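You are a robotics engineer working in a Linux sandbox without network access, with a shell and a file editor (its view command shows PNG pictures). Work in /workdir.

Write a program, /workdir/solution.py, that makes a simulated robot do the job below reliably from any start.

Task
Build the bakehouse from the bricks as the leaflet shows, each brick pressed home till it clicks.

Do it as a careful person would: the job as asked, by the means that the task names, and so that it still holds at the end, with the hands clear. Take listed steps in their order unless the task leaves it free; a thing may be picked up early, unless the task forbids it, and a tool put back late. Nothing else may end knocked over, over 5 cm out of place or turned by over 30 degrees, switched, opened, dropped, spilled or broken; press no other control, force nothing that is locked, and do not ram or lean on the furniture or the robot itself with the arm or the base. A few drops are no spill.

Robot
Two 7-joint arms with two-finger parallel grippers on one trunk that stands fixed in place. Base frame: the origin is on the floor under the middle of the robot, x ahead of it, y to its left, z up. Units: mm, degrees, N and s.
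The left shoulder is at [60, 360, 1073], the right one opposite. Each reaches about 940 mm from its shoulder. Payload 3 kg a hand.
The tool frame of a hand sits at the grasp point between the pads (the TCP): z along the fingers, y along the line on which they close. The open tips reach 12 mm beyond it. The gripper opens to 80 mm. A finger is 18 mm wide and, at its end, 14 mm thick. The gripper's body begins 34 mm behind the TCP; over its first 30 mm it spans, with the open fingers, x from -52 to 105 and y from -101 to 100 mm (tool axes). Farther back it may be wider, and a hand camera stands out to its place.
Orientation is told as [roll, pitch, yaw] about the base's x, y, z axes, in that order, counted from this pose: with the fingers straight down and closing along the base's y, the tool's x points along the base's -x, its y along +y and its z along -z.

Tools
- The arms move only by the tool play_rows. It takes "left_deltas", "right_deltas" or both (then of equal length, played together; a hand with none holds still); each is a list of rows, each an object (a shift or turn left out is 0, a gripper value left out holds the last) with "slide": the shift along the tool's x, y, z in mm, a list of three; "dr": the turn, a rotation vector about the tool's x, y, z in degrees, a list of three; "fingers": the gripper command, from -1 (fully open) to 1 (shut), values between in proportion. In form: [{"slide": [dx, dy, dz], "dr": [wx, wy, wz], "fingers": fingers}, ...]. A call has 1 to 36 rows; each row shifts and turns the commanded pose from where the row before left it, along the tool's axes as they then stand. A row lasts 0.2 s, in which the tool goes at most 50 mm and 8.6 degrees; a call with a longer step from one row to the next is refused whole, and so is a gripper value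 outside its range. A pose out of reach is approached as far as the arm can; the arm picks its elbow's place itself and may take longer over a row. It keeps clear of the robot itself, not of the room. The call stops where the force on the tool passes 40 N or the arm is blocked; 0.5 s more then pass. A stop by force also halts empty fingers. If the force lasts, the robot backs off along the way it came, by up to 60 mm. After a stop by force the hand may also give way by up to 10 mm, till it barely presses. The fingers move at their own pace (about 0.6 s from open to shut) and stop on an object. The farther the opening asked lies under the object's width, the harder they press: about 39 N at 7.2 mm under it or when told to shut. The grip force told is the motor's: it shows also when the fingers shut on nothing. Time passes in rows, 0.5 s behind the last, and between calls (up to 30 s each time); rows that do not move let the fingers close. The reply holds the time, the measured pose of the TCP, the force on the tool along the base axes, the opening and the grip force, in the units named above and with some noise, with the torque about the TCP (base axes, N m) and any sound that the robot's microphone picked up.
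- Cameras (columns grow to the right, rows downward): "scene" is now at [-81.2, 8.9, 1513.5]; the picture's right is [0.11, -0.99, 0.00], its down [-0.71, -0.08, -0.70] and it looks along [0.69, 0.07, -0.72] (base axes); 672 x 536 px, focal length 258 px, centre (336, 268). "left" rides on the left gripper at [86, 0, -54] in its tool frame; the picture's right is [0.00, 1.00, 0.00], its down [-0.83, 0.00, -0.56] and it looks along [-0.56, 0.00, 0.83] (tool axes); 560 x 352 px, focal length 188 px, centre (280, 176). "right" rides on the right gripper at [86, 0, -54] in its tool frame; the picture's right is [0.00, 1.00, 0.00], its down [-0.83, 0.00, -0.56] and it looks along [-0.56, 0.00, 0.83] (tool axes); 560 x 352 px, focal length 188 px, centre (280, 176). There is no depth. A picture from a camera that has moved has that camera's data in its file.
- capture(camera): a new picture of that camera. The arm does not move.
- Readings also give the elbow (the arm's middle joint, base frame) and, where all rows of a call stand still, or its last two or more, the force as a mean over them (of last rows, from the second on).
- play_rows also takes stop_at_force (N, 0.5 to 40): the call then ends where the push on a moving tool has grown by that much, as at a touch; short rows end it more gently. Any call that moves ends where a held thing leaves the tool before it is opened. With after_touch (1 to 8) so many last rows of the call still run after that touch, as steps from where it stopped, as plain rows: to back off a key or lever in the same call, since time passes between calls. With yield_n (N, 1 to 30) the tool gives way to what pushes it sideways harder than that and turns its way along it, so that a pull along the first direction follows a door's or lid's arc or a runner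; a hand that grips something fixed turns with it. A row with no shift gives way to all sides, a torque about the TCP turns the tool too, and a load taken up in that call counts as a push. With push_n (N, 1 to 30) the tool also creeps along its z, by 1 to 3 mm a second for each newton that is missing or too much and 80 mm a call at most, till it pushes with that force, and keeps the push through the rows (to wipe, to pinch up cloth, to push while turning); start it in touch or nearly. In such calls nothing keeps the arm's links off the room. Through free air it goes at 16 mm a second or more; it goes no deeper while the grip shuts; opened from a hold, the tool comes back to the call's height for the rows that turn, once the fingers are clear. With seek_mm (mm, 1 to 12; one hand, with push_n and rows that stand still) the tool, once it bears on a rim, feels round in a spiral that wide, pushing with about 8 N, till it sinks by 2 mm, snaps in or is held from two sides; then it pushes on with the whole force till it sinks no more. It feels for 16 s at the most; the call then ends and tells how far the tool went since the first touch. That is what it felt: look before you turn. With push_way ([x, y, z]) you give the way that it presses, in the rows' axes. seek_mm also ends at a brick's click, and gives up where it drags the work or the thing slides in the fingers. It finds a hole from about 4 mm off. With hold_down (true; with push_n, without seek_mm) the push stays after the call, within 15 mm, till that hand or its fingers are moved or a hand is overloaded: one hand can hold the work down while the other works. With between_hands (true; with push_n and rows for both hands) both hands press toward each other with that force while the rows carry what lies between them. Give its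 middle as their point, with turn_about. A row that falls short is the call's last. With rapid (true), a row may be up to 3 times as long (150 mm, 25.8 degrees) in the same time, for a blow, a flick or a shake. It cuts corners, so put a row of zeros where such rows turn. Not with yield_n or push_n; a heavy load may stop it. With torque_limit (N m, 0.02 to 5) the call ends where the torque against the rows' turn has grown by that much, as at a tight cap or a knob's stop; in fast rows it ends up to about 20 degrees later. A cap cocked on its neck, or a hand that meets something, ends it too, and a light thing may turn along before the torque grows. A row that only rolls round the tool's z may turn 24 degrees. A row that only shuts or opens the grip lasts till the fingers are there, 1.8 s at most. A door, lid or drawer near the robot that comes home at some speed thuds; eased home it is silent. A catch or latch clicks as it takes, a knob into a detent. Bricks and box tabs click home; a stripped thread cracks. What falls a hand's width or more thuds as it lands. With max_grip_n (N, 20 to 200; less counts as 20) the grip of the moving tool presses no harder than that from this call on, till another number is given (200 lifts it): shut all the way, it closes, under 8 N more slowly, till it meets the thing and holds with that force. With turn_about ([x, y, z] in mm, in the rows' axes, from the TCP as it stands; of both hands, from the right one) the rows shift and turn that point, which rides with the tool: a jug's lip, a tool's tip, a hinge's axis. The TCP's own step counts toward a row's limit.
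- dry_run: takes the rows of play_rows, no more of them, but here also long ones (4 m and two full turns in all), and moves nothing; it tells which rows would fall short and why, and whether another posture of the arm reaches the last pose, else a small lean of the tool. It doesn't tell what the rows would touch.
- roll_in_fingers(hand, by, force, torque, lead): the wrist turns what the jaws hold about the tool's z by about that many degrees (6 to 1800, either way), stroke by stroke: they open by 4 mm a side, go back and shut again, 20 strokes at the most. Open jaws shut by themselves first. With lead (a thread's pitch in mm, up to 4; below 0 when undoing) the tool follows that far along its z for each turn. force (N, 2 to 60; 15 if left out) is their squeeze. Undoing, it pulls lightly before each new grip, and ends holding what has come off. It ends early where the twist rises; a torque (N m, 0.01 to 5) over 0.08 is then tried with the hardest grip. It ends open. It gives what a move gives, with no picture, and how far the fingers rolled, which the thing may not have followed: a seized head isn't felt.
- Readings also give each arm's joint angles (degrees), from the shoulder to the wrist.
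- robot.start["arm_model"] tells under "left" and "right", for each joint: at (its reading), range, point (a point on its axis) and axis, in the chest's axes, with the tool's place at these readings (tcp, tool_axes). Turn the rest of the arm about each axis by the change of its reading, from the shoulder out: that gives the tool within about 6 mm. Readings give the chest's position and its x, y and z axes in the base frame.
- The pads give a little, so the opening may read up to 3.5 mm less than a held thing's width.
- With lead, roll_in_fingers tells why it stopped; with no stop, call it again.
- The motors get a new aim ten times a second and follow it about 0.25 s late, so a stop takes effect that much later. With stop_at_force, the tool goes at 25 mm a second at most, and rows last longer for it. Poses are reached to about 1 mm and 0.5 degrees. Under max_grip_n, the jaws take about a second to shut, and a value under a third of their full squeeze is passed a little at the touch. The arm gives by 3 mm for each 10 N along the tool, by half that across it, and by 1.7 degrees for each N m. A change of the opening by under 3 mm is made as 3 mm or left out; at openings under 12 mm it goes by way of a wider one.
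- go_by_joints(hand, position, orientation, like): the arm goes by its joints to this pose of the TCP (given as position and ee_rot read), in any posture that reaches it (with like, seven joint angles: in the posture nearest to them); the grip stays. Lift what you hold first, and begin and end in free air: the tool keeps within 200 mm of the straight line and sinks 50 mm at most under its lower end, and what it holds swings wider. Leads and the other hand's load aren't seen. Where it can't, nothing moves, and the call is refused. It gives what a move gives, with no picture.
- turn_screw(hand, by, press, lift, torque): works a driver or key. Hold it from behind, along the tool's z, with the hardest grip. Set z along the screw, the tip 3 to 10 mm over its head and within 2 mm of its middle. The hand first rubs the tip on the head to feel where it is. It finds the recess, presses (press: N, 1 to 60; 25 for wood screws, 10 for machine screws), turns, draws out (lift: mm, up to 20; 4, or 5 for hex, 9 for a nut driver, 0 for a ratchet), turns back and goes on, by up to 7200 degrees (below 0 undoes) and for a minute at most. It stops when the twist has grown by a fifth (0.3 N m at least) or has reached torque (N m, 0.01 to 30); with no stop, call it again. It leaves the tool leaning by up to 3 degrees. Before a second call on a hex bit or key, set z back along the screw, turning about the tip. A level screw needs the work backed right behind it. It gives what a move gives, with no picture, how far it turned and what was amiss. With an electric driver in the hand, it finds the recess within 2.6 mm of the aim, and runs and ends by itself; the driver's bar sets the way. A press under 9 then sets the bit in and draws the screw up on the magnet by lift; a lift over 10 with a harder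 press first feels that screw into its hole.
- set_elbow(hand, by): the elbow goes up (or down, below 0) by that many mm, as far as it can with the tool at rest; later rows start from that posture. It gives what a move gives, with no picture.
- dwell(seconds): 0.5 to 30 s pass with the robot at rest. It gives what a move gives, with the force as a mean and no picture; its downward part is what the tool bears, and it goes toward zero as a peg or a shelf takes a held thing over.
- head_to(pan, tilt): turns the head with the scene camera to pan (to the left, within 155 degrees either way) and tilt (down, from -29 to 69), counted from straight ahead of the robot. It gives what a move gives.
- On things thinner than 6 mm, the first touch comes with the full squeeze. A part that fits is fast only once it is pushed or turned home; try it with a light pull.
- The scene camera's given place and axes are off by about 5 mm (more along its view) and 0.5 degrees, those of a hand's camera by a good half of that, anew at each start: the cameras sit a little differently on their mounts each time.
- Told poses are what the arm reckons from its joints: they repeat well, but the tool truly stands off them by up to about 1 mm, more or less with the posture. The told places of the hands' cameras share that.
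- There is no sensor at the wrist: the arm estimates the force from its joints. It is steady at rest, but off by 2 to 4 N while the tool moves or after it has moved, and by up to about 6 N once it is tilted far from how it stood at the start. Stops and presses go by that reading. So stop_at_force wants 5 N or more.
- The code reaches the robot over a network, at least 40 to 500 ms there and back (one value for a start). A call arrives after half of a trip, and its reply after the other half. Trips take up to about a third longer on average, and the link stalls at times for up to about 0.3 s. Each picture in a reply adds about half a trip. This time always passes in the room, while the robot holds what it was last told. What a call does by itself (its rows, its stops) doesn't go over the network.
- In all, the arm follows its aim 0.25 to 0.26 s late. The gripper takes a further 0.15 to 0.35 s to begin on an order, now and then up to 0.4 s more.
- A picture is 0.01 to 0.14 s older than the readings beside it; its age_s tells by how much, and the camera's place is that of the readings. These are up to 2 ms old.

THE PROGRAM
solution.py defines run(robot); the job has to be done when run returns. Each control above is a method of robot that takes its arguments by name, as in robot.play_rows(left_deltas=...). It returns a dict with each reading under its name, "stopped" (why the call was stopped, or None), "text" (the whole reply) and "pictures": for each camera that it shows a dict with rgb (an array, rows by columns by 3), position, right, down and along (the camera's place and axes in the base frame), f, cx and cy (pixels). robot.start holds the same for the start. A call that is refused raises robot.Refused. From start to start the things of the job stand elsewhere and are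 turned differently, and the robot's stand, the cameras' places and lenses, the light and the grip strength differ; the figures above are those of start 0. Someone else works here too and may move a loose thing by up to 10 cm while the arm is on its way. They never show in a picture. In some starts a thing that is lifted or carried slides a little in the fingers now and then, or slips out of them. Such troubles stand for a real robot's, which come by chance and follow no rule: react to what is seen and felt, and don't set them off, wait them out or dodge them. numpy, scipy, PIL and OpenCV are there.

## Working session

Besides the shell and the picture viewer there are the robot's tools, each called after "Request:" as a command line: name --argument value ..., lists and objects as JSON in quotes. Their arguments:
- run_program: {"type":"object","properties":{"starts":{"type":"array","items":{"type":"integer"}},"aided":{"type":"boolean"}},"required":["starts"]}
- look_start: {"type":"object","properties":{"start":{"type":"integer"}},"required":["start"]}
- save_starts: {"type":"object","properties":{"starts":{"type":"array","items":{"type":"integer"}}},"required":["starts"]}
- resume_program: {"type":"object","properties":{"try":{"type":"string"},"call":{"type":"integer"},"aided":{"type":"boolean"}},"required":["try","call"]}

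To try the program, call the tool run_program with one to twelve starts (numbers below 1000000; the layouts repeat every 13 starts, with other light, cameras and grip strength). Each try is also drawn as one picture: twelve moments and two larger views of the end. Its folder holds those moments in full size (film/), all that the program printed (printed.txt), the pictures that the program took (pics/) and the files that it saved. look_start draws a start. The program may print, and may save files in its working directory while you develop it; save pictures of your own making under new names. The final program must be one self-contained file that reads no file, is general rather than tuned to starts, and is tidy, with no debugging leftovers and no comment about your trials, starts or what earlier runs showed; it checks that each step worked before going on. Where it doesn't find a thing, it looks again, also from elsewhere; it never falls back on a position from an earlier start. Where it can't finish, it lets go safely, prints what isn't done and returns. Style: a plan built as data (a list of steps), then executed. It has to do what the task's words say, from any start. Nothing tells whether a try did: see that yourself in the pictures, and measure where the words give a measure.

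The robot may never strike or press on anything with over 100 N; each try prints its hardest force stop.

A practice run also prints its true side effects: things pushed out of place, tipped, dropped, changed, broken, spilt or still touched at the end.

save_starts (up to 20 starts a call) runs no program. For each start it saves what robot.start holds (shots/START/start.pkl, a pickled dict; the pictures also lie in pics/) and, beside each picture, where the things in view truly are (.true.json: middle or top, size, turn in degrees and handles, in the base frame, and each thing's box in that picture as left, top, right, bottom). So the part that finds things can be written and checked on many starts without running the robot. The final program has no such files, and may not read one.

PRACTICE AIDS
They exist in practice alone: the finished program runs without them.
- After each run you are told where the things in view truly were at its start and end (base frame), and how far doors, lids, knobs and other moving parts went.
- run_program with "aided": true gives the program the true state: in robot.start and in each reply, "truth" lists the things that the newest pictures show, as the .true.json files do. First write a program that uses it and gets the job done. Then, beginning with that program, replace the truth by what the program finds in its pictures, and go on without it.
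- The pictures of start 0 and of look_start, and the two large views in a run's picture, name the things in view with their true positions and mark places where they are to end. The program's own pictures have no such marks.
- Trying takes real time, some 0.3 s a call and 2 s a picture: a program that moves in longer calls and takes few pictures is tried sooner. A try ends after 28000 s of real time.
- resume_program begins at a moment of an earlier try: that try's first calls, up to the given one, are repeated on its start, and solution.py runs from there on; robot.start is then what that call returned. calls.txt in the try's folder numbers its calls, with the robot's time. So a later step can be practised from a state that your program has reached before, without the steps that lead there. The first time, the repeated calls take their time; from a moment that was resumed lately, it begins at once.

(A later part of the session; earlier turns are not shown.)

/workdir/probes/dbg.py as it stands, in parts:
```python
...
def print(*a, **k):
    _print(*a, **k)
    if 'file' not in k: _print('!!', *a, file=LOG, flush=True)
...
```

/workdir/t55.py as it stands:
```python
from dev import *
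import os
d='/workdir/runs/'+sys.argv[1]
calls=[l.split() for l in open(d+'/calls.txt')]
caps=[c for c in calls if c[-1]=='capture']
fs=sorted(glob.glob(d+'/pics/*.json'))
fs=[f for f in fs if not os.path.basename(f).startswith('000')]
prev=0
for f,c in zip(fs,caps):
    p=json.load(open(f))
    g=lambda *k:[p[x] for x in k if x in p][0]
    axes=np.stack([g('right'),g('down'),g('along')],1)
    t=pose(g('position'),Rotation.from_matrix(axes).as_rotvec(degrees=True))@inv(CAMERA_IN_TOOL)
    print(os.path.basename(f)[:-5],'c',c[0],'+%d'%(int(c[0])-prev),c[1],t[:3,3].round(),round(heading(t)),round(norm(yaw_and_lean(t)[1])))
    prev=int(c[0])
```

```bash
cd /workdir; python t55.py 046_start304 | tail -40; cat src/a_model.py | sed -n 1,200p
```

```text
464_right c 414 +5 833.9 [ 633. -181.  790.] 24 0
467_right c 417 +3 838.5 [742. -22. 858.] 100 0
471_right c 420 +3 844.9 [742. -20. 833.] 100 0
483_right c 432 +12 865.1 [ 649. -294.  812.] 83 0
488_right c 437 +5 871.9 [ 647. -293.  793.] 82 0
490_right c 439 +2 875.8 [737.  15. 880.] 100 0
493_right c 442 +3 882.5 [736.  15. 856.] 101 0
510_left c 458 +16 920.1 [713. 191. 812.] -67 15
515_left c 463 +5 927.3 [705. 205. 795.] -67 15
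517_left c 465 +2 932.8 [701. -73. 799.] -170 15
521_left c 468 +3 942.5 [700. -73. 774.] -170 15
530_left c 477 +9 963.2 [628.  81. 812.] -1 0
535_left c 482 +5 970.4 [626.  82. 794.] 7 0
537_left c 484 +2 974.7 [745.  10. 898.] -79 0
540_left c 487 +3 980.9 [744.  10. 875.] -80 0
551_left c 497 +10 997.7 [745.   9. 938.] -80 0
559_left c 505 +8 1013.3 [743.   9. 939.] -80 0
568_left c 514 +9 1029.6 [742.   8. 938.] -79 0
578_left c 523 +9 1049.3 [699. -72. 836.] 11 0
588_left c 533 +10 1074.5 [741. -39. 892.] -79 0
597_left c 542 +9 1094.2 [722.  68. 890.] -79 0
607_left c 551 +9 1112.1 [741.   7. 940.] -79 0
616_left c 560 +9 1131.6 [699. -73. 837.] 11 0
625_left c 569 +9 1154.5 [742. -40. 891.] -80 0
635_left c 578 +9 1175.7 [723.  67. 892.] -79 0
645_right c 588 +10 1201.3 [ 602. -100.  811.] 65 0
650_right c 593 +5 1208.5 [602. -99. 791.] 66 0
652_right c 595 +2 1210.9 [ 600. -105.  786.] 36 0
658_right c 601 +6 1223.1 [616. -94. 823.] -145 15
664_right c 606 +5 1230.1 [ 604. -103.  792.] -145 15
666_right c 608 +2 1235.0 [699. -78. 816.] 101 15
669_right c 611 +3 1241.5 [700. -79. 791.] 100 15
684_right c 626 +15 1270.8 [700. -68. 857.] 100 0
693_right c 635 +9 1288.4 [743.   8. 939.] 101 0
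703_right c 644 +9 1306.1 [743. -39. 893.] 101 0
712_right c 653 +9 1324.1 [723.  66. 893.] 101 0
721_right c 662 +9 1342.9 [699. -69. 858.] 101 0
730_right c 671 +9 1360.4 [743.   6. 940.] 101 0
740_right c 680 +9 1378.3 [743. -40. 892.] 101 0
749_right c 689 +9 1396.0 [722.  67. 892.] 101 0
"""Builds the brick bakehouse of the leaflet with two arms and their hand cameras.

Units are mm and degrees. A pose is a 4 x 4 matrix. A part's frame sits in the middle of its
underside, x along its length (down the slope, if it has one) and z up.
"""
from collections import Counter, namedtuple
from functools import lru_cache
from itertools import product

import cv2
import numpy as np
from scipy.optimize import least_squares, linear_sum_assignment
from scipy.spatial import ConvexHull
from scipy.spatial.transform import Rotation

# ------------------------------------------------------------------------------------------
# Geometry


def pose(xyz=(0, 0, 0), turn=(0, 0, 0)):
    matrix = np.eye(4)
    matrix[:3, :3] = Rotation.from_rotvec(turn, degrees=True).as_matrix()
    matrix[:3, 3] = xyz
    return matrix


def flat(x, y, z, yaw=0.0):
    return pose((x, y, z), (0, 0, yaw))


def six(matrix):
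    """A pose as its shift and its rotation vector."""
    return np.r_[matrix[:3, 3], Rotation.from_matrix(matrix[:3, :3]).as_rotvec(degrees=True)]


def shifted(matrix, by):
    return pose(by) @ matrix


def at_height(matrix, z):
    return shifted(matrix, (0, 0, z - matrix[2, 3]))


def carry(matrix, points):
    return np.asarray(points, float) @ matrix[:3, :3].T + matrix[:3, 3]


def yaw_of(matrix):
    return np.degrees(np.arctan2(matrix[1, 0], matrix[0, 0]))


def level(matrix, z):
    """A pose laid flat at a height."""
    return flat(*matrix[:2, 3], z, yaw_of(matrix))


def wrap(angle, period=360.0):
    return (angle + period / 2) % period - period / 2


def corners(xs, ys, zs):
    return np.array([(x, y, z) for x in xs for y in ys for z in zs], float)


def hull(points):
    return cv2.convexHull(np.asarray(points, np.float32)[:, :2].copy())[:, 0]


inv = np.linalg.inv
norm = np.linalg.norm

# ------------------------------------------------------------------------------------------
# The parts

PITCH, BRICK, PLATE, PLAY, LIP = 16.0, 19.2, 6.4, 0.2, 6.7
STUD_HEIGHT, STUD_RADIUS, HOLE_RADIUS, HOLE_DEPTH = 4.2, 4.68, 2.85, 3.8
WALL, TUBE_RADIUS = 3.0, 6.6
TOP, SIDES, SLANT, STUD_WALLS, STUD_TOP, HOLE_WALL, HOLE_FLOOR, HOLLOW, SHADES = 0, 1, 5, 6, 10, 11, 12, 13, 14
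CIRCLE = np.array([(np.cos(a), np.sin(a), 0) for a in np.linspace(0, 2 * np.pi, 17)])


class Solid:
    """Faces in drawing order, each with the number of the shade it takes."""

    def __init__(self):
        self.faces = []
        self.holes = np.zeros((0, 3))

    def add(self, polygons, shade):
        polygons = np.array(polygons, float)
        normal = np.cross(polygons[0], np.roll(polygons[0], -1, 0)).sum(0)
        self.faces.append((polygons, normal, shade))

    def add_prism(self, profile, y0, y1):
        """A profile in x and z, anticlockwise, drawn out along y."""
        edges = list(zip(profile, profile[1:] + profile[:1]))
        for (x0, z0), (x1, z1) in sorted(edges, key=lambda e: -e[1][0] + e[0][0]):
            shade = (SIDES + 2 + (z1 > z0) if x0 == x1 else TOP if z0 == z1 and x1 < x0 else SLANT)
            self.add([[(x0, y0, z0), (x0, y1, z0), (x1, y1, z1), (x1, y0, z1)]], shade)
        self.add([[(x, y0, z) for x, z in profile]], SIDES)
        self.add([[(x, y1, z) for x, z in profile[::-1]]], SIDES + 1)
        return self

    def add_cylinders(self, feet, radius, height, wall_shade, top_shade):
        rim, up = feet[:, None] + CIRCLE * radius, np.array([0, 0, height])
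        for i in range(16):
            self.add(np.stack([rim[:, i], rim[:, i + 1], rim[:, i + 1] + up, rim[:, i] + up], 1),
                     wall_shade + i // 4)
        self.add(rim[:, :-1] + up, top_shade)


class Kind(Solid):
    """One kind of part: its looks and its measures."""

    def __init__(self, name, colour, long, wide, height, form="block"):
        super().__init__()
        self.name, self.colour, self.height, self.form = name, colour, height, form
        self.half = a, b = long * PITCH / 2 - PLAY, wide * PITCH / 2 - PLAY
        self.shape = (long, wide, height, form)
        self.period = {"slope": 360, "round": 30}.get(form, 90 if long == wide else 180)
        columns = 1 if form == "slope" else long
        studs = np.array([((i - (long - 1) / 2) * PITCH, (j - (wide - 1) / 2) * PITCH, height)
                          for i in range(columns) for j in range(wide)])
        if form == "round":
            self.add_cylinders(np.zeros((1, 3)), a, height, SIDES, TOP)
        else:
            profile = [(-a, 0), (a, 0), (a, height), (-a, height)]
            if form == "slope":
                profile[2:3] = [(a, LIP), (PITCH - PLAY - a, height)]
            if form == "arch":
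                profile[1:1] = [(-32 * np.cos(t), 12.8 * np.sin(t)) for t in np.linspace(0, np.pi, 11)]
            self.add_prism(profile, -b, b)
        self.add_underside(long)
        self.add_cylinders(studs, STUD_RADIUS, STUD_HEIGHT, STUD_WALLS, STUD_TOP)
        self.holes = studs + (0, 0, STUD_HEIGHT)
        self.add(self.holes[:, None] + CIRCLE[:-1] * HOLE_RADIUS, HOLE_WALL)
        points = np.concatenate([polygons.reshape(-1, 3) for polygons, _, _ in self.faces])
        self.shell = points[ConvexHull(points).vertices]
        top = height + STUD_HEIGHT
        self.crown = np.array([10.5 - a if form == "slope" else 0, 0, top])  # where finger tips rest on its studs
        self.ends = [] if long < 3 else [(14, 0, 14)] if form == "slope" else [(-32, 0, top), (32, 0, top)]
        self.box = corners((-a, a), (-b, b), (0, top))
        low, ridge = (LIP + 1, 13 - a) if form == "slope" else (top, 0)
        self.column = np.array([(x, y, z) for y in (-b, b)
                                for x, z in ((-a, -200), (a, -200), (a, low), (ridge, top), (-a, top))])
        self.slant = np.array([top - low, 0, a - ridge]) / np.hypot(top - low, a - ridge)

    def add_underside(self, long):
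        a, b = self.half
        if self.form == "round":
            self.add([CIRCLE[:0:-1] * a], SLANT)
            self.add([CIRCLE[:0:-1] * STUD_RADIUS], HOLLOW)
        elif self.form != "arch":
            tubes = np.array([((i + 1 - long / 2) * PITCH, 0, 0) for i in range(long - 1)])[:, None]
            self.add([[(x * (a - WALL), y * (b - WALL), 0) for x, y in ((-1, -1), (-1, 1), (1, 1), (1, -1))]], HOLLOW)
            self.add(tubes + CIRCLE[:0:-1] * TUBE_RADIUS, SLANT)
            self.add(tubes + CIRCLE[:0:-1] * STUD_RADIUS, HOLLOW)

    @property
    def middle(self):
        return self.box.mean(0)

    def stances(self, at):
        """The poses in which the part looks just as it does in the given one."""
        return [at @ flat(0, 0, 0, yaw) for yaw in range(0, 360, self.period)]


BASE = Kind("green base plate", "green", 10, 6, PLATE)
ORANGE = Kind("orange plate", "orange", 2, 2, PLATE)
GREY = Kind("grey brick", "neutral", 2, 2, BRICK)
ARCH = Kind("white arch", "neutral", 6, 2, BRICK, "arch")
WHITE = Kind("white brick", "neutral", 2, 2, BRICK)
BEAM = Kind("long brown plate", "brown", 8, 2, PLATE)
RED = Kind("red brick", "red", 2, 2, BRICK)
ROOF = Kind("red slope", "red", 3, 2, BRICK, "slope")
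BLACK = Kind("black brick", "neutral", 2, 2, BRICK)
BROWN = Kind("brown brick", "brown", 2, 2, BRICK)
ROUND = Kind("white round brick", "neutral", 1, 1, BRICK, "round")
YELLOW = Kind("yellow slope", "yellow", 2, 2, BRICK, "slope")
KINDS = [BASE, ORANGE, GREY, ARCH, WHITE, BEAM, RED, ROOF, BLACK, BROWN, ROUND, YELLOW]
UNKNOWN = Kind("unknown thing", None, 3, 3, 30)
PAD = Solid().add_prism([(-9, -5), (9, -5), (9, 12.5), (-9, 12.5)], -4.7, 4.7)

# ------------------------------------------------------------------------------------------
# The plan: the leaflet's steps on the base plate, each part with its pose in the plate's frame

Step = namedtuple("Step", "number kind at")
PLAN = [
    Step(2, ORANGE, flat(-16, 16, 6.4)),
    Step(3, GREY, flat(-48, 16, 6.4)),
    Step(3, GREY, flat(16, 16, 6.4)),
    Step(4, ARCH, flat(-16, 16, 25.6)),
    Step(5, WHITE, flat(-48, 16, 44.8)),
    Step(5, WHITE, flat(16, 16, 44.8)),
    Step(6, BEAM, flat(-16, 16, 64.0)),
    Step(7, RED, flat(-16, 16, 70.4)),
    Step(7, ROOF, flat(-56, 16, 70.4, 180)),
    Step(7, ROOF, flat(24, 16, 70.4)),
    Step(8, BLACK, flat(-16, 16, 89.6)),
    Step(9, BROWN, flat(64, -32, 6.4)),
```

```bash
cd /workdir; cat > solution.py <<'E'
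def run(robot):
    print(robot.start["text"])
E
```

```text
(no output)
```

Request:
resume_program --try "046_start304" --call 491

```text
start 304: the program ran to its end; ended at 991 s after 0 calls; force stops 0; side effects: bakehouse is still touched; picture: runs/047_start304/film.png
truly, at the start (base frame, mm): green base plate middle [780.0, 56.0, 745.0], turned 99.0 degrees; orange two-by-two building plate middle [632.0, 403.0, 745.0], turned -156.0 degrees; grey two-by-two brick middle [759.0, -250.0, 752.0], turned 58.0 degrees; grey two-by-two brick middle [759.0, -74.0, 752.0], turned 80.0 degrees; white two-by-six arch brick middle [614.0, 223.0, 752.0], turned 129.0 degrees; white two-by-two brick middle [690.0, -165.0, 752.0], turned 6.0 degrees; white two-by-two brick middle [768.0, 498.0, 752.0], turned 110.0 degrees; brown two-by-eight building plate middle [752.0, 285.0, 745.0], turned -165.0 degrees; red two-by-two brick middle [885.0, -116.0, 752.0], turned 146.0 degrees; red two-by-three sloped brick middle [628.0, -181.0, 752.0], turned -156.0 degrees; red two-by-three sloped brick middle [668.0, -4.0, 752.0], turned -42.0 degrees; black two-by-two brick middle [646.0, -292.0, 752.0], turned 172.0 degrees; brown two-by-two brick middle [706.0, 205.0, 752.0], turned -157.0 degrees; yellow two-by-two sloped brick middle [601.0, -99.0, 752.0], turned 65.0 degrees; white round brick middle [626.0, 82.0, 752.0], turned -172.0 degrees
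truly, at the end (base frame, mm): green base plate middle [722.0, -3.0, 745.0], turned 100.0 degrees; orange two-by-two building plate middle [735.0, 15.0, 752.0], turned -170.0 degrees; grey two-by-two brick middle [741.0, -16.0, 758.0], turned -170.0 degrees; grey two-by-two brick middle [730.0, 47.0, 758.0], turned -170.0 degrees; white two-by-six arch brick middle [735.0, 15.0, 777.0], turned 100.0 degrees; white two-by-two brick middle [730.0, 47.0, 796.0], turned 100.0 degrees; white two-by-two brick middle [741.0, -16.0, 797.0], turned 100.0 degrees; brown two-by-eight building plate middle [735.0, 15.0, 809.0], turned 100.0 degrees; red two-by-two brick middle [735.0, 15.0, 822.0], turned -170.0 degrees; red two-by-three sloped brick middle [742.0, -24.0, 822.0], turned -80.0 degrees; red two-by-three sloped brick middle [728.0, 55.0, 822.0], turned 100.0 degrees; black two-by-two brick middle [735.0, 15.0, 841.0], turned -170.0 degrees; brown two-by-two brick middle [702.0, -72.0, 758.0], turned 100.0 degrees; yellow two-by-two sloped brick middle [601.0, -99.0, 752.0], turned 65.0 degrees; white round brick middle [744.0, 9.0, 861.0], turned 101.0 degrees; brick leaflet middle [1062.0, 51.0, 873.0], turned -79.0 degrees
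t: 990.9
left_position: [744.2, 9.2, 867.6]
left_ee_rot: [0.5, -0.6, -79.8]
left_wrist_force: [2.3, 1.2, 11.1]
left_mean force: [2.37, 1.09, 11.1]
left_torque: [-0.09, 0.21, 0.23]
left_width: 14.7
left_finger_force: 29.0
left_joint angles: [36.2, 55.0, -14.4, 65.5, 13.7, 60.4, -58.6]
left_elbow: [318.2, 196.0, 1189.1]
right_position: [640.9, -480.7, 973.4]
right_ee_rot: [0.1, -0.1, 33.0]
right_wrist_force: [1.5, 2.9, 0.0]
right_mean force: [1.47, 2.88, -0.04]
right_torque: [-0.46, 0.19, -0.03]
right_width: 40.9
right_finger_force: 0.1
right_joint angles: [-22.8, 14.2, 11.6, 115.4, -3.5, 50.7, -42.4]
right_elbow: [209.9, -405.0, 1359.1]
left joints allow a turn about the tool's z of: [160.0, -190.0]
chest position: [-0.4, -0.2, 1072.9]
chest axes: [[1.0, 0.0, 0.0003], [0.0, 1.0, 0.0], [-0.0003, 0.0, 1.0]]
head pan, tilt: [3.3, 35.1]
heard: click
```

```bash
cd /workdir; cat > solution.py <<'E'
def run(robot):
    print([l for l in robot.start["text"].splitlines() if l.startswith(("t:", "left_pos", "left_wr", "left_wi", "left_fi", "heard", "stop"))])
E
```

```text
(no output)
```

Request:
resume_program --try "046_start304" --call 492

```text
start 304: the program ran to its end; ended at 993 s after 0 calls; force stops 0; side effects: bakehouse is still touched; picture: runs/048_start304/film.png
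truly, at the start (base frame, mm): green base plate middle [780.0, 56.0, 745.0], turned 99.0 degrees; orange two-by-two building plate middle [632.0, 403.0, 745.0], turned -156.0 degrees; grey two-by-two brick middle [759.0, -250.0, 752.0], turned 58.0 degrees; grey two-by-two brick middle [759.0, -74.0, 752.0], turned 80.0 degrees; white two-by-six arch brick middle [614.0, 223.0, 752.0], turned 129.0 degrees; white two-by-two brick middle [690.0, -165.0, 752.0], turned 6.0 degrees; white two-by-two brick middle [768.0, 498.0, 752.0], turned 110.0 degrees; brown two-by-eight building plate middle [752.0, 285.0, 745.0], turned -165.0 degrees; red two-by-two brick middle [885.0, -116.0, 752.0], turned 146.0 degrees; red two-by-three sloped brick middle [628.0, -181.0, 752.0], turned -156.0 degrees; red two-by-three sloped brick middle [668.0, -4.0, 752.0], turned -42.0 degrees; black two-by-two brick middle [646.0, -292.0, 752.0], turned 172.0 degrees; brown two-by-two brick middle [706.0, 205.0, 752.0], turned -157.0 degrees; yellow two-by-two sloped brick middle [601.0, -99.0, 752.0], turned 65.0 degrees; white round brick middle [626.0, 82.0, 752.0], turned -172.0 degrees
truly, at the end (base frame, mm): green base plate middle [722.0, -3.0, 745.0], turned 100.0 degrees; orange two-by-two building plate middle [735.0, 15.0, 752.0], turned -170.0 degrees; grey two-by-two brick middle [741.0, -16.0, 758.0], turned -170.0 degrees; grey two-by-two brick middle [730.0, 47.0, 758.0], turned -170.0 degrees; white two-by-six arch brick middle [735.0, 15.0, 777.0], turned 100.0 degrees; white two-by-two brick middle [730.0, 47.0, 796.0], turned 100.0 degrees; white two-by-two brick middle [741.0, -16.0, 797.0], turned 100.0 degrees; brown two-by-eight building plate middle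 [735.0, 15.0, 809.0], turned 100.0 degrees; red two-by-two brick middle [735.0, 15.0, 822.0], turned -170.0 degrees; red two-by-three sloped brick middle [742.0, -24.0, 822.0], turned -80.0 degrees; red two-by-three sloped brick middle [729.0, 55.0, 822.0], turned 100.0 degrees; black two-by-two brick middle [735.0, 15.0, 841.0], turned -170.0 degrees; brown two-by-two brick middle [702.0, -72.0, 758.0], turned 100.0 degrees; yellow two-by-two sloped brick middle [601.0, -99.0, 752.0], turned 65.0 degrees; white round brick middle [745.0, 9.0, 861.0], turned 101.0 degrees; brick leaflet middle [1062.0, 51.0, 873.0], turned -79.0 degrees
['t: 992.7', 'left_position: [744.4, 9.1, 867.6]', 'left_wrist_force: [0.2, -0.4, 0.7]', 'left_width: 14.7', 'left_finger_force: 29.0']
```

Request:
resume_program --try "046_start304" --call 494

```text
start 304: the program ran to its end; ended at 995 s after 0 calls; force stops 0; side effects: none; picture: runs/049_start304/film.png
truly, at the start (base frame, mm): green base plate middle [780.0, 56.0, 745.0], turned 99.0 degrees; orange two-by-two building plate middle [632.0, 403.0, 745.0], turned -156.0 degrees; grey two-by-two brick middle [759.0, -250.0, 752.0], turned 58.0 degrees; grey two-by-two brick middle [759.0, -74.0, 752.0], turned 80.0 degrees; white two-by-six arch brick middle [614.0, 223.0, 752.0], turned 129.0 degrees; white two-by-two brick middle [690.0, -165.0, 752.0], turned 6.0 degrees; white two-by-two brick middle [768.0, 498.0, 752.0], turned 110.0 degrees; brown two-by-eight building plate middle [752.0, 285.0, 745.0], turned -165.0 degrees; red two-by-two brick middle [885.0, -116.0, 752.0], turned 146.0 degrees; red two-by-three sloped brick middle [628.0, -181.0, 752.0], turned -156.0 degrees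; red two-by-three sloped brick middle [668.0, -4.0, 752.0], turned -42.0 degrees; black two-by-two brick middle [646.0, -292.0, 752.0], turned 172.0 degrees; brown two-by-two brick middle [706.0, 205.0, 752.0], turned -157.0 degrees; yellow two-by-two sloped brick middle [601.0, -99.0, 752.0], turned 65.0 degrees; white round brick middle [626.0, 82.0, 752.0], turned -172.0 degrees
truly, at the end (base frame, mm): green base plate middle [721.0, -3.0, 745.0], turned 100.0 degrees; orange two-by-two building plate middle [734.0, 15.0, 752.0], turned -170.0 degrees; grey two-by-two brick middle [739.0, -16.0, 758.0], turned -170.0 degrees; grey two-by-two brick middle [728.0, 47.0, 758.0], turned -170.0 degrees; white two-by-six arch brick middle [733.0, 15.0, 778.0], turned 100.0 degrees; white two-by-two brick middle [727.0, 46.0, 797.0], turned 100.0 degrees; white two-by-two brick middle [739.0, -17.0, 797.0], turned 100.0 degrees; brown two-by-eight building plate middle [733.0, 15.0, 810.0], turned 100.0 degrees; red two-by-two brick middle [732.0, 15.0, 823.0], turned -170.0 degrees; red two-by-three sloped brick middle [739.0, -25.0, 823.0], turned -80.0 degrees; red two-by-three sloped brick middle [725.0, 54.0, 823.0], turned 100.0 degrees; black two-by-two brick middle [732.0, 15.0, 842.0], turned -170.0 degrees; brown two-by-two brick middle [701.0, -72.0, 758.0], turned 100.0 degrees; yellow two-by-two sloped brick middle [601.0, -99.0, 752.0], turned 65.0 degrees; white round brick middle [740.0, 8.0, 861.0], turned 102.0 degrees; brick leaflet middle [1062.0, 51.0, 873.0], turned -79.0 degrees
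['t: 995.1', 'left_position: [744.0, 9.2, 866.8]', 'left_wrist_force: [-1.0, 0.7, 0.5]', 'left_width: 24.8', 'left_finger_force: 0.0', 'heard: pop']
```

```bash
cd /workdir; cp work/final_046.py solution.py; grep -l "pop" runs/*/log.txt | wc -l; ls runs/*/log.txt | wc -l; grep -H "pop" runs/0[2-4]*/log.txt | cut -c1-260 | tail -50; grep -H "Not sure" runs/*/printed.txt
```

```text
16
99
runs/024_start0/log.txt:   play c574 r 9 {'stop_at_force': 7} at [ 922.1 -131.3  789.5] off [17.59  0.98 -7.94  0.17  1.1   0.52] F [-4.6, 3.6, 2.6] w 0.0 stopped in row 9 (right hand): the arm was blocked (forearm on somethi ['heard: pop, pop, pop']
runs/024_start2/log.txt:   bear c962 r 8  at [ 706.5 -112.5  884.7] off [-0.05 -1.06 -6.25  0.1   0.    0.03] F [-2.8, -3.5, 13.8] w 0.0  ['heard: click, pop, pop']
runs/026_start13/log.txt:   play c440 l 1 {'max_grip_n': 20} at [683.7 -87.2 766.4] off [ 0.56 -0.1   0.9  -0.05  0.13  0.4 ] F [1.0, 0.1, 0.1] w 31.1  ['heard: pop']
runs/026_start14/log.txt:   bear c469 l 9  at [751.1   4.6 867.5] off [-0.27  0.48 -0.5   0.3  -0.2  -0.18] F [-1.3, -1.1, 1.4] w 14.8  ['heard: pop']
runs/026_start30/log.txt:   bear c416 r 8  at [ 646.7 -178.6  865. ] off [-1.68  0.51 -6.78 -0.2  -0.2   0.16] F [-2.1, 0.0, 14.3] w 0.0  ['heard: pop, click, click']
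runs/034_start207/log.txt:   play c252 l 1 {'max_grip_n': 20} at [741.8  11.4 802.7] off [-0.8  -0.75 -1.   -0.2  -0.   -0.06] F [1.2, -1.5, 0.7] w 31.2  ['heard: pop']
runs/034_start211/log.txt:   play c720 l 1 {'max_grip_n': 20} at [654.3  -7.2 868. ] off [-0.41 -0.04  0.46  0.16  0.14  0.36] F [0.1, -0.8, 1.0] w 25.0  ['heard: pop']
runs/036_start212/log.txt:   bear c584 r 7  at [ 662.9 -176.4  866.4] off [ 0.72 -0.32 -0.3  -0.18  0.04 -0.06] F [-0.8, 1.7, 2.3] w 15.0  ['heard: pop']
runs/036_start217/log.txt:   play c459 r 1 {'max_grip_n': 20} at [ 696.2 -104.6  867.8] off [ 0.01 -0.17  0.6   0.06  0.06 -0.21] F [-1.0, -0.1, -1.6] w 24.8  ['heard: pop']
runs/036_start221/log.txt:   bear c352 r 35  at [ 627.3 -191.4  826.4] off [-0.54 -1.17  1.34 -0.06 -0.06 -0.03] F [2.8, -0.3, 0.0] w 31.0  ['heard: pop']
runs/038_start228/log.txt:   play c201 l 9  at [623.4 295.7 814.1] off [ 0.31 -0.61 -0.98  0.1  -0.1   0.11] F [1.2, -0.1, 0.9] w 40.8  ['heard: pop']
runs/038_start230/log.txt:   bear c449 r 5  at [688.9 -98.3 848.4] off [ 0.88  0.25  0.31 -0.18 -0.08 -0.07] F [1.1, -0.8, 1.7] w 30.7  ['heard: pop']
runs/042_start225/log.txt:   bear c575 r 5  at [ 658.5 -177.5  868. ] off [ -2.41  -2.13 -13.18   0.7   -0.74   0.05] F [-4.6, -0.5, 24.8] w 14.6  ['heard: click, pop']
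runs/042_start225/log.txt:   bear c576 r 8  at [ 658.7 -177.6  868.3] off [-0.09  0.27 -0.33  0.3  -0.04 -0.05] F [-3.1, 0.8, 0.7] w 14.6  ['heard: pop']
runs/042_start225/log.txt:   play c578 r 1  at [ 658.7 -177.5  875.4] off [-0.17  0.32  0.67  0.2  -0.04 -0.05] F [-3.9, 0.4, -3.4] w 14.6  ['heard: pop, pop, pop']
runs/044_start234/log.txt:   play c411 l 1 {'max_grip_n': 20} at [701.8 -93.8 768.5] off [ 0.18  0.04  0.07 -0.01  0.18 -0.1 ] F [-1.0, -0.2, 0.5] w 30.8  ['heard: pop']
runs/044_start234/log.txt:   bear c448 l 6  at [ 638.2 -161.6  869.4] off [-0.11  0.9  -0.52 -0.1  -0.16 -0.25] F [0.8, 0.5, 2.7] w 14.5  ['heard: pop']
runs/044_start237/log.txt:   bear c463 l 9  at [653.   -8.4 866.1] off [-0.68  1.56 -7.9  -0.14 -0.54  0.17] F [0.1, -0.6, 14.1] w 14.8  ['heard: pop, click, click']
runs/038_start224/printed.txt:Not sure: 1 of the parts weren't heard to click.
runs/042_start225/printed.txt:Not sure: 3 of the parts weren't heard to click.
runs/046_start304/printed.txt:Not sure: 1 of the parts weren't heard to click.
```

```bash
cd /workdir; for r in 026_start13 026_start14 034_start207 034_start211 036_start212 036_start217 036_start221 038_start228 038_start230 044_start234 044_start237; do echo "=== $r"; grep -n -E "pop|PERFORM|PRESS|PUSHED|heard" runs/$r/log.txt | grep -A9 -B4 "pop" | cut -c1-210; done | head -230
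```

```text
=== 026_start13
426:  PUSHED gap 3.91 clicked False brown brick tool off home [-1.19 -0.01 -3.73  0.11  0.1   0.05]
432:  PUSHED gap 4.01 clicked False brown brick tool off home [ 0.02  0.88 -4.15 -0.04 -0.1  -0.14]
434:   bear c438 l 8  at [684.2 -86.8 766.2] off [-1.82  2.49 -6.52 -0.33 -0.27  0.5 ] F [0.3, 0.1, 9.8] w 31.0  ['heard: click']
436:  PUSHED gap -0.19 clicked True brown brick tool off home [-0.74 -0.15  0.39  0.29  0.   -0.04]
437:   play c440 l 1 {'max_grip_n': 20} at [683.7 -87.2 766.4] off [ 0.56 -0.1   0.9  -0.05  0.13  0.4 ] F [1.0, 0.1, 0.1] w 31.1  ['heard: pop']
439: PRESS left [-16.   16.  125.5]
447:  PUSHED gap 0.4 clicked False bare
448: PRESS left [ 64.  -32.   42.3]
452:   bear c456 l 8  at [683.6 -90.  782.4] off [ 1.84  1.12 -7.99  0.1   0.2  -0.17] F [-2.8, 0.4, 14.0] w 0.0  ['heard: click']
454:  PUSHED gap 0.9 clicked True bare
458:PERFORM Carry left white round brick [670.29 133.28   2.12] tilt 0 step
473:   bear c474 l 9  at [ 621.1 -157.2  867.5] off [-2.03  1.78 -8.98 -0.4  -0.26 -0.04] F [0.7, 0.9, 12.6] w 14.9  ['heard: click']
475:  PUSHED gap 0.3 clicked True white round brick tool off home [-0.74  0.1  -0.3  -0.1  -0.2   0.01]
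481:PERFORM Carry right yellow slope [ 599.4  -376.44   36.15] tilt 15 step
=== 026_start14
434:  PUSHED gap -0.01 clicked True brown brick tool off home [-0.01  0.1   0.01  0.09  0.2  -0.34]
440:PERFORM Carry left white round brick [579.65 153.55   2.42] tilt 0 step
459:  PUSHED gap 3.6 clicked False white round brick tool off home [-0.26 -0.14 -3.6  -0.1   0.3   0.09]
462:   bear c468 l 6  at [751.2   4.7 867.3] off [ -2.64   3.17 -17.18  -0.3   -1.    -0.18] F [-3.6, 0.9, 25.5] w 14.8  ['heard: click']
463:   bear c469 l 9  at [751.1   4.6 867.5] off [-0.27  0.48 -0.5   0.3  -0.2  -0.18] F [-1.3, -1.1, 1.4] w 14.8  ['heard: pop']
464:  PUSHED gap -0.4 clicked True white round brick tool off home [ 0.77 -0.05  0.4   0.2  -0.2  -0.21]
467: PRESS left [ 64.  -32.   42.3]
475:  PUSHED gap -0.3 clicked False bare
476: PRESS left [ -8.   24.  144.7]
480:   bear c486 l 8  at [750.4   5.5 884.5] off [-1.59  1.5  -7.56 -0.4  -0.5   0.07] F [-0.3, 0.1, 11.5] w 0.4  ['heard: click']
482:  PUSHED gap -0.1 clicked True bare
490:PERFORM Carry right yellow slope [ 661.26 -110.68 -176.88] tilt 15 step
505:   bear c510 r 9  at [719.8 -85.9 783. ] off [-1.41 -2.82 -6.82  0.57 -0.28 -0.18] F [-0.5, 0.4, 13.3] w 30.8  ['heard: click']
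507:  PUSHED gap -0.59 clicked True yellow slope tool off home [ 0.63 -0.59  0.44  0.07 -0.2  -0.11]
=== 034_start207
222:  PUSHED gap -0.1 clicked True white brick tool off home [-0.12 -0.16  0.1   0.    0.1  -0.04]
228:PERFORM Carry left white brick [695.1  290.47  -2.36] tilt 0 step
249:   bear c250 l 6  at [741.9  11.8 802.4] off [-2.35  0.86 -7.26 -0.5  -0.6  -0.06] F [1.6, -2.8, 10.1] w 30.9  ['heard: click']
251:  PUSHED gap 0.0 clicked True white brick tool off home [-0.34 -0.01 -0.   -0.   -0.2  -0.14]
252:   play c252 l 1 {'max_grip_n': 20} at [741.8  11.4 802.7] off [-0.8  -0.75 -1.   -0.2  -0.   -0.06] F [1.2, -1.5, 0.7] w 31.2  ['heard: pop']
254: PRESS left [16.  16.  80.7]
258:   bear c259 l 8  at [742.   11.7 820.7] off [-1.59  1.   -8.18 -0.   -0.1  -0.08] F [-1.5, 0.8, 12.5] w 0.0  ['heard: click']
260:  PUSHED gap 0.2 clicked True bare
264:PERFORM Carry left long brown plate [633.4  164.71 -88.86] tilt 0 step
280:   bear c280 l 5  at [726.8  39.3 818. ] off [ -3.24   2.86 -12.86  -0.85  -0.51   0.11] F [3.0, -1.4, 20.3] w 30.9  ['heard: click']
282:  PUSHED gap -1.03 clicked True long brown plate tool off home [-0.49  0.12  1.02 -0.23 -0.1   0.07]
289:PERFORM Carry right red brick [ 746.46 -116.29   -3.34] tilt 0 step
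305:   bear c305 r 8  at [726.1  40.4 829.7] off [-0.8  -2.17 -7.34  0.26  0.36 -0.3 ] F [-2.7, 3.1, 13.2] w 30.9  ['heard: click']
307:  PUSHED gap -0.0 clicked True red brick tool off home [ 0.04 -0.39  0.   -0.1   0.   -0.04]
=== 034_start211
620:  PUSHED gap -0.11 clicked True brown brick tool off home [ 0.09 -0.25  0.14 -0.07 -0.1  -0.1 ]
626:PERFORM Carry left white round brick [585.48  88.95   1.44] tilt 0 step
641:   bear c717 l 8  at [654.1  -7.  867.9] off [-1.62  1.2  -7.02 -0.24 -0.16  0.37] F [0.9, -0.6, 13.0] w 14.8  ['heard: click']
643:  PUSHED gap 0.0 clicked True white round brick tool off home [0.   0.35 0.   0.3  0.   0.13]
645:   play c720 l 1 {'max_grip_n': 20} at [654.3  -7.2 868. ] off [-0.41 -0.04  0.46  0.16  0.14  0.36] F [0.1, -0.8, 1.0] w 25.0  ['heard: pop']
646: PRESS left [ -8.   24.  144.7]
650:   bear c726 l 8  at [655.1  -5.2 884.4] off [-0.99 -1.05 -7.43  0.2  -0.3  -0.03] F [-0.9, -0.5, 12.8] w 0.0  ['heard: click']
652:  PUSHED gap 0.05 clicked True bare
656:PERFORM Carry right yellow slope [ 795.35 -479.93  132.4 ] tilt 15 step
673:   bear c749 r 6  at [721.8 -75.1 783.6] off [  0.25   1.3  -14.46  -0.24   0.02  -0.01] F [2.3, 2.1, 21.9] w 31.0  ['heard: click']
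675:  PUSHED gap 0.09 clicked True yellow slope tool off home [ 0.49 -0.14  0.03 -0.17 -0.2  -0.1 ]
=== 036_start212
544:   bear c557 r 9  at [ 737.9 -235.3  769. ] off [-0.8   0.96 -7.14 -0.12 -0.09  0.01] F [1.4, -0.9, 11.1] w 30.7  ['heard: click']
546:  PUSHED gap -0.8 clicked True brown brick tool off home [ 0.29 -0.12  0.93 -0.17  0.01 -0.07]
552:PERFORM Carry right white round brick [610.77 166.33   7.54] tilt 0 step
576:   bear c583 r 4  at [ 662.2 -175.3  866.2] off [-2.56 -1.49 -9.66  0.22 -0.56 -0.06] F [-1.5, 1.2, 18.4] w 15.0  ['heard: click']
577:   bear c584 r 7  at [ 662.9 -176.4  866.4] off [ 0.72 -0.32 -0.3  -0.18  0.04 -0.06] F [-0.8, 1.7, 2.3] w 15.0  ['heard: pop']
578:  PUSHED gap -1.5 clicked True white round brick tool off home [ 0.75 -0.35  1.5  -0.   -0.1   0.12]
584:   play c587 r 1 {'max_grip_n': 20} at [ 662.9 -176.4  866.4] off [ 0.72 -0.32 -0.3  -0.18  0.14 -0.06] F [-1.0, 1.3, 2.2] w 25.0  ['heard: click']
588:PERFORM Carry right yellow slope [ 685.61 -345.59   46.13] tilt 15 step
605:   bear c606 r 9  at [ 735.8 -235.9  782.6] off [-1.53 -0.34 -8.84  0.19 -0.1   0.02] F [0.9, -1.1, 14.6] w 31.0  ['heard: click']
607:  PUSHED gap 0.09 clicked True yellow slope tool off home [ 0.11 -0.32 -0.07  0.06 -0.    0.15]
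=== 036_start217
461:  PUSHED gap 0.29 clicked True brown brick tool off home [ 0.85  0.13 -0.08 -0.04 -0.1  -0.25]
468:PERFORM Carry right white round brick [588.56 -52.43   4.64] tilt 0 step
489:   bear c456 r 6  at [ 695.4 -104.5  868. ] off [-1.23 -0.79 -5.62  0.26 -0.14 -0.21] F [-0.9, -0.4, 9.9] w 14.8  ['heard: click']
491:  PUSHED gap 0.1 clicked True white round brick tool off home [-0.27 -0.61 -0.1  -0.   -0.1  -0.3 ]
493:   play c459 r 1 {'max_grip_n': 20} at [ 696.2 -104.6  867.8] off [ 0.01 -0.17  0.6   0.06  0.06 -0.21] F [-1.0, -0.1, -1.6] w 24.8  ['heard: pop']
494: PRESS right [ -8.   24.  144.7]
499:   bear c465 r 8  at [ 697.8 -106.   884.3] off [-1.62 -0.93 -6.67  0.4  -0.2  -0.11] F [-0.6, 1.5, 11.6] w 0.0  ['heard: click']
501:  PUSHED gap -0.15 clicked True bare
505:PERFORM Carry right yellow slope [ 861.43 -452.08  -34.17] tilt 15 [ 795.   -450.    -64.17]
517:PERFORM Carry right yellow slope [ 795.91 -449.98  -63.95] tilt 15 step
535:   bear c498 r 9  at [ 645.8 -183.4  781.6] off [-2.25 -1.98 -5.78  0.57 -0.2   0.05] F [-2.1, 3.0, 10.3] w 31.2  ['heard: click']
537:  PUSHED gap 0.1 clicked True yellow slope tool off home [ 0.21 -0.34 -0.17  0.11 -0.   -0.31]
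=== 036_start221
344:   bear c328 r 9  at [ 630.8 -155.5  829.6] off [-0.64 -2.95 -7.08  0.14 -0.16 -0.04] F [2.5, 0.4, 13.8] w 30.8  ['heard: click']
346:  PUSHED gap 0.2 clicked True red brick tool off home [ 0.   -0.53 -0.2   0.1   0.1  -0.15]
352:PERFORM Carry right red slope [646.15   0.21  45.91] tilt 0 step
371:   bear c351 r 6  at [ 626.7 -192.2  826.7] off [ 0.32 -0.65  1.05 -0.06 -0.06  0.07] F [3.8, -0.7, 0.1] w 31.0  ['heard: click']
372:   bear c352 r 35  at [ 627.3 -191.4  826.4] off [-0.54 -1.17  1.34 -0.06 -0.06 -0.03] F [2.8, -0.3, 0.0] w 31.0  ['heard: pop']
373:   bear c353 r 7  at [ 627.4 -191.5  825.7] off [-0.77 -2.73 -6.55  0.34 -0.26  0.07] F [3.7, 0.4, 14.7] w 31.0  ['heard: click']
375:  PUSHED gap 0.2 clicked True red slope tool off home [-0.16 -0.15 -0.2   0.2  -0.2  -0.09]
381:PERFORM Carry right red slope [ 848.41 -134.7  -146.18] tilt 15 [ 780.   -180.   -176.18]
393:PERFORM Carry right red slope [ 779.89 -180.18 -176.3 ] tilt 0 step
410:   bear c388 r 9  at [ 634.9 -119.5  826. ] off [-1.35 -2.4  -6.74  0.34 -0.12  0.07] F [3.4, 2.0, 13.5] w 31.0  ['heard: click']
412:  PUSHED gap -0.0 clicked True red slope tool off home [-0.32 -0.11  0.    0.1  -0.2  -0.08]
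418:PERFORM Carry right black brick [ 715.4  -325.49   -0.95] tilt 0 step
435:   bear c410 r 9  at [ 631.1 -155.2  849.3] off [-0.46 -2.23 -6.7   0.38 -0.44  0.08] F [2.6, 1.5, 12.1] w 30.8  ['heard: click']
437:  PUSHED gap 0.9 clicked True black brick tool off home [-0.01  0.45 -0.9  -0.   -0.1  -0.04]
=== 038_start228
181:  PUSHED gap -0.2 clicked True grey brick tool off home [-0.47 -0.24  0.2   0.2  -0.2   0.13]
188:PERFORM Carry left white arch [781.46 251.98   5.3 ] tilt 0 step
206:   bear c196 l 5  at [644.6 119.6 784.6] off [ -3.39  -3.   -13.98   0.36  -0.42   0.14] F [-0.4, 1.4, 26.2] w 30.6  ['heard: click']
208:  PUSHED gap 0.8 clicked True white arch tool off home [-0.71 -0.68 -0.8  -0.   -0.2  -0.08]
212:   play c201 l 9  at [623.4 295.7 814.1] off [ 0.31 -0.61 -0.98  0.1  -0.1   0.11] F [1.2, -0.1, 0.9] w 40.8  ['heard: pop']
215:PERFORM Carry left white brick [624.31 297.78  20.95] tilt 0 step
241:PERFORM Carry left white brick [631.47 255.05  -3.13] tilt 0 step
258:   bear c255 l 9  at [609.9 121.7 803.6] off [-0.7   1.9  -6.85 -0.36 -0.22  0.02] F [0.5, 0.7, 15.3] w 31.0  ['heard: click']
260:  PUSHED gap 0.2 clicked True white brick tool off home [ 0.51 -0.21 -0.2  -0.3  -0.1  -0.18]
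263: PRESS left [-48.   16.   80.7]
272:  PUSHED gap 0.2 clicked False bare
273: PRESS left [-16.   16.   61.5]
278:   bear c273 l 8  at [641.1 128.9 801.3] off [-2.02 -0.49 -6.68  0.   -0.4   0.15] F [-0.9, 3.3, 16.1] w 0.0  ['heard: click']
280:  PUSHED gap 0.1 clicked True bare
=== 038_start230
436:   bear c422 r 8  at [ 689.2 -133.3  826.2] off [-1.34 -2.   -6.91  0.32 -0.08  0.02] F [1.3, -0.6, 11.4] w 31.0  ['heard: click']
438:  PUSHED gap -0.1 clicked True red slope tool off home [ 0.05 -0.22  0.1  -0.   -0.1   0.16]
444:PERFORM Carry right black brick [ 759.6  -525.23   22.44] tilt 0 step
466:   bear c448 r 5  at [688.9 -98.4 848.4] off [ 0.25 -1.76 -5.32  0.12 -0.18 -0.07] F [3.4, -1.5, 9.8] w 30.7  ['heard: click']
467:   bear c449 r 5  at [688.9 -98.3 848.4] off [ 0.88  0.25  0.31 -0.18 -0.08 -0.07] F [1.1, -0.8, 1.7] w 30.7  ['heard: pop']
468:  PUSHED gap 0.1 clicked True black brick tool off home [ 0.62  0.12 -0.1   0.2   0.1   0.07]
475: PRESS right [-16.   16.  125.5]
480:   bear c458 r 8  at [ 688.  -100.3  864.5] off [ 0.03 -0.59 -5.87 -0.   -0.2  -0.3 ] F [2.1, -1.0, 10.3] w 0.0  ['heard: click']
482:  PUSHED gap -0.4 clicked True bare
486:PERFORM Carry left brown brick [748.42  50.35 -43.01] tilt 15 step
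507:   bear c482 l 6  at [ 640.6 -179.3  767.8] off [ 2.21  1.7  -7.27 -0.2   0.22 -0.15] F [2.4, -2.1, 10.0] w 30.7  ['heard: click']
509:  PUSHED gap 0.19 clicked True brown brick tool off home [-0.84  0.22 -0.42 -0.17  0.1  -0.1 ]
516:PERFORM Carry right white round brick [587.88 -53.15   3.79] tilt 0 step
539:   bear c508 r 9  at [ 696.6 -107.9  867.5] off [-1.15 -1.23 -7.77  0.24 -0.32 -0.1 ] F [3.6, -0.1, 11.5] w 14.9  ['heard: click']
=== 044_start234
426:  PUSHED gap -0.0 clicked True black brick tool off home [ 0.37 -0.06  0.    0.1  -0.1  -0.2 ]
432:PERFORM Carry left brown brick [805.7  327.68 -27.84] tilt 15 step
450:   bear c409 l 5  at [702.2 -94.  768.3] off [ -5.63   4.45 -15.73  -0.53  -0.82   0.18] F [-1.2, -1.6, 24.3] w 30.6  ['heard: click']
452:  PUSHED gap 2.21 clicked True brown brick tool off home [-0.41  0.32 -2.18 -0.01 -0.2  -0.05]
453:   play c411 l 1 {'max_grip_n': 20} at [701.8 -93.8 768.5] off [ 0.18  0.04  0.07 -0.01  0.18 -0.1 ] F [-1.0, -0.2, 0.5] w 30.8  ['heard: pop']
455: PRESS left [ 64.  -32.   42.3]
460:   bear c418 l 8  at [702.3 -93.7 781.8] off [ 1.95  1.05 -7.6  -0.4   0.   -0.13] F [-3.1, 1.5, 11.9] w 0.0  ['heard: click']
462:  PUSHED gap 0.0 clicked True bare
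466:PERFORM Carry left white round brick [670.79 133.43  -7.9 ] tilt 0 step
485:  PUSHED gap 5.2 clicked False white round brick tool off home [-0.51  0.39 -5.2   0.1   0.1  -0.16]
499:   bear c447 l 9  at [ 638.  -161.4  869.3] off [-1.    2.18 -9.2  -0.5  -0.46 -0.25] F [0.9, 1.3, 12.5] w 14.5  ['heard: click']
500:   bear c448 l 6  at [ 638.2 -161.6  869.4] off [-0.11  0.9  -0.52 -0.1  -0.16 -0.25] F [0.8, 0.5, 2.7] w 14.5  ['heard: pop']
501:  PUSHED gap 0.3 clicked True white round brick tool off home [-0.29  0.21 -0.3   0.1  -0.1  -0.05]
504: PRESS left [ -8.   24.  144.7]
509:   bear c456 l 8  at [ 638.2 -159.5  884.1] off [-0.76  1.32 -8.27 -0.4  -0.4   0.04] F [-0.2, 0.2, 10.8] w 0.0  ['heard: click']
511:  PUSHED gap 0.0 clicked True bare
516:PERFORM Carry right yellow slope [ 585.04 -299.64   36.1 ] tilt 15 step
534:   bear c478 r 6  at [703.3 -89.9 782.1] off [  0.2   -3.71 -14.37   0.12   0.08   0.15] F [0.6, -1.0, 23.9] w 31.1  ['heard: click']
536:  PUSHED gap -0.11 clicked True yellow slope tool off home [ 0.51 -0.61  0.25  0.07 -0.1   0.12]
=== 044_start237
468:PERFORM Carry right brown brick [610.68 202.01 -43.46] tilt 15 step
485:   bear c440 r 9  at [717.5 -77.2 766.4] off [-0.4   1.05 -8.04 -0.32 -0.22  0.3 ] F [1.8, 0.1, 12.4] w 30.7  ['heard: click']
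487:  PUSHED gap -0.21 clicked True brown brick tool off home [-0.29 -0.01  0.14 -0.12  0.1   0.06]
493:PERFORM Carry left white round brick [584.89 104.14 -15.88] tilt 0 step
510:   bear c463 l 9  at [653.   -8.4 866.1] off [-0.68  1.56 -7.9  -0.14 -0.54  0.17] F [0.1, -0.6, 14.1] w 14.8  ['heard: pop, click, click']
512:  PUSHED gap 0.0 clicked True white round brick tool off home [ 0.02  0.23 -0.    0.   -0.    0.14]
518:PERFORM Carry right yellow slope [ 795.33 -479.61  133.38] tilt 15 step
536:   bear c487 r 9  at [717.6 -77.8 782.3] off [-0.53  1.2  -7.87 -0.32 -0.04 -0.08] F [5.4, 0.1, 11.4] w 31.1  ['heard: click']
538:  PUSHED gap 0.09 clicked True yellow slope tool off home [ 0.25 -0.27 -0.02  0.07  0.1   0.1 ]
```

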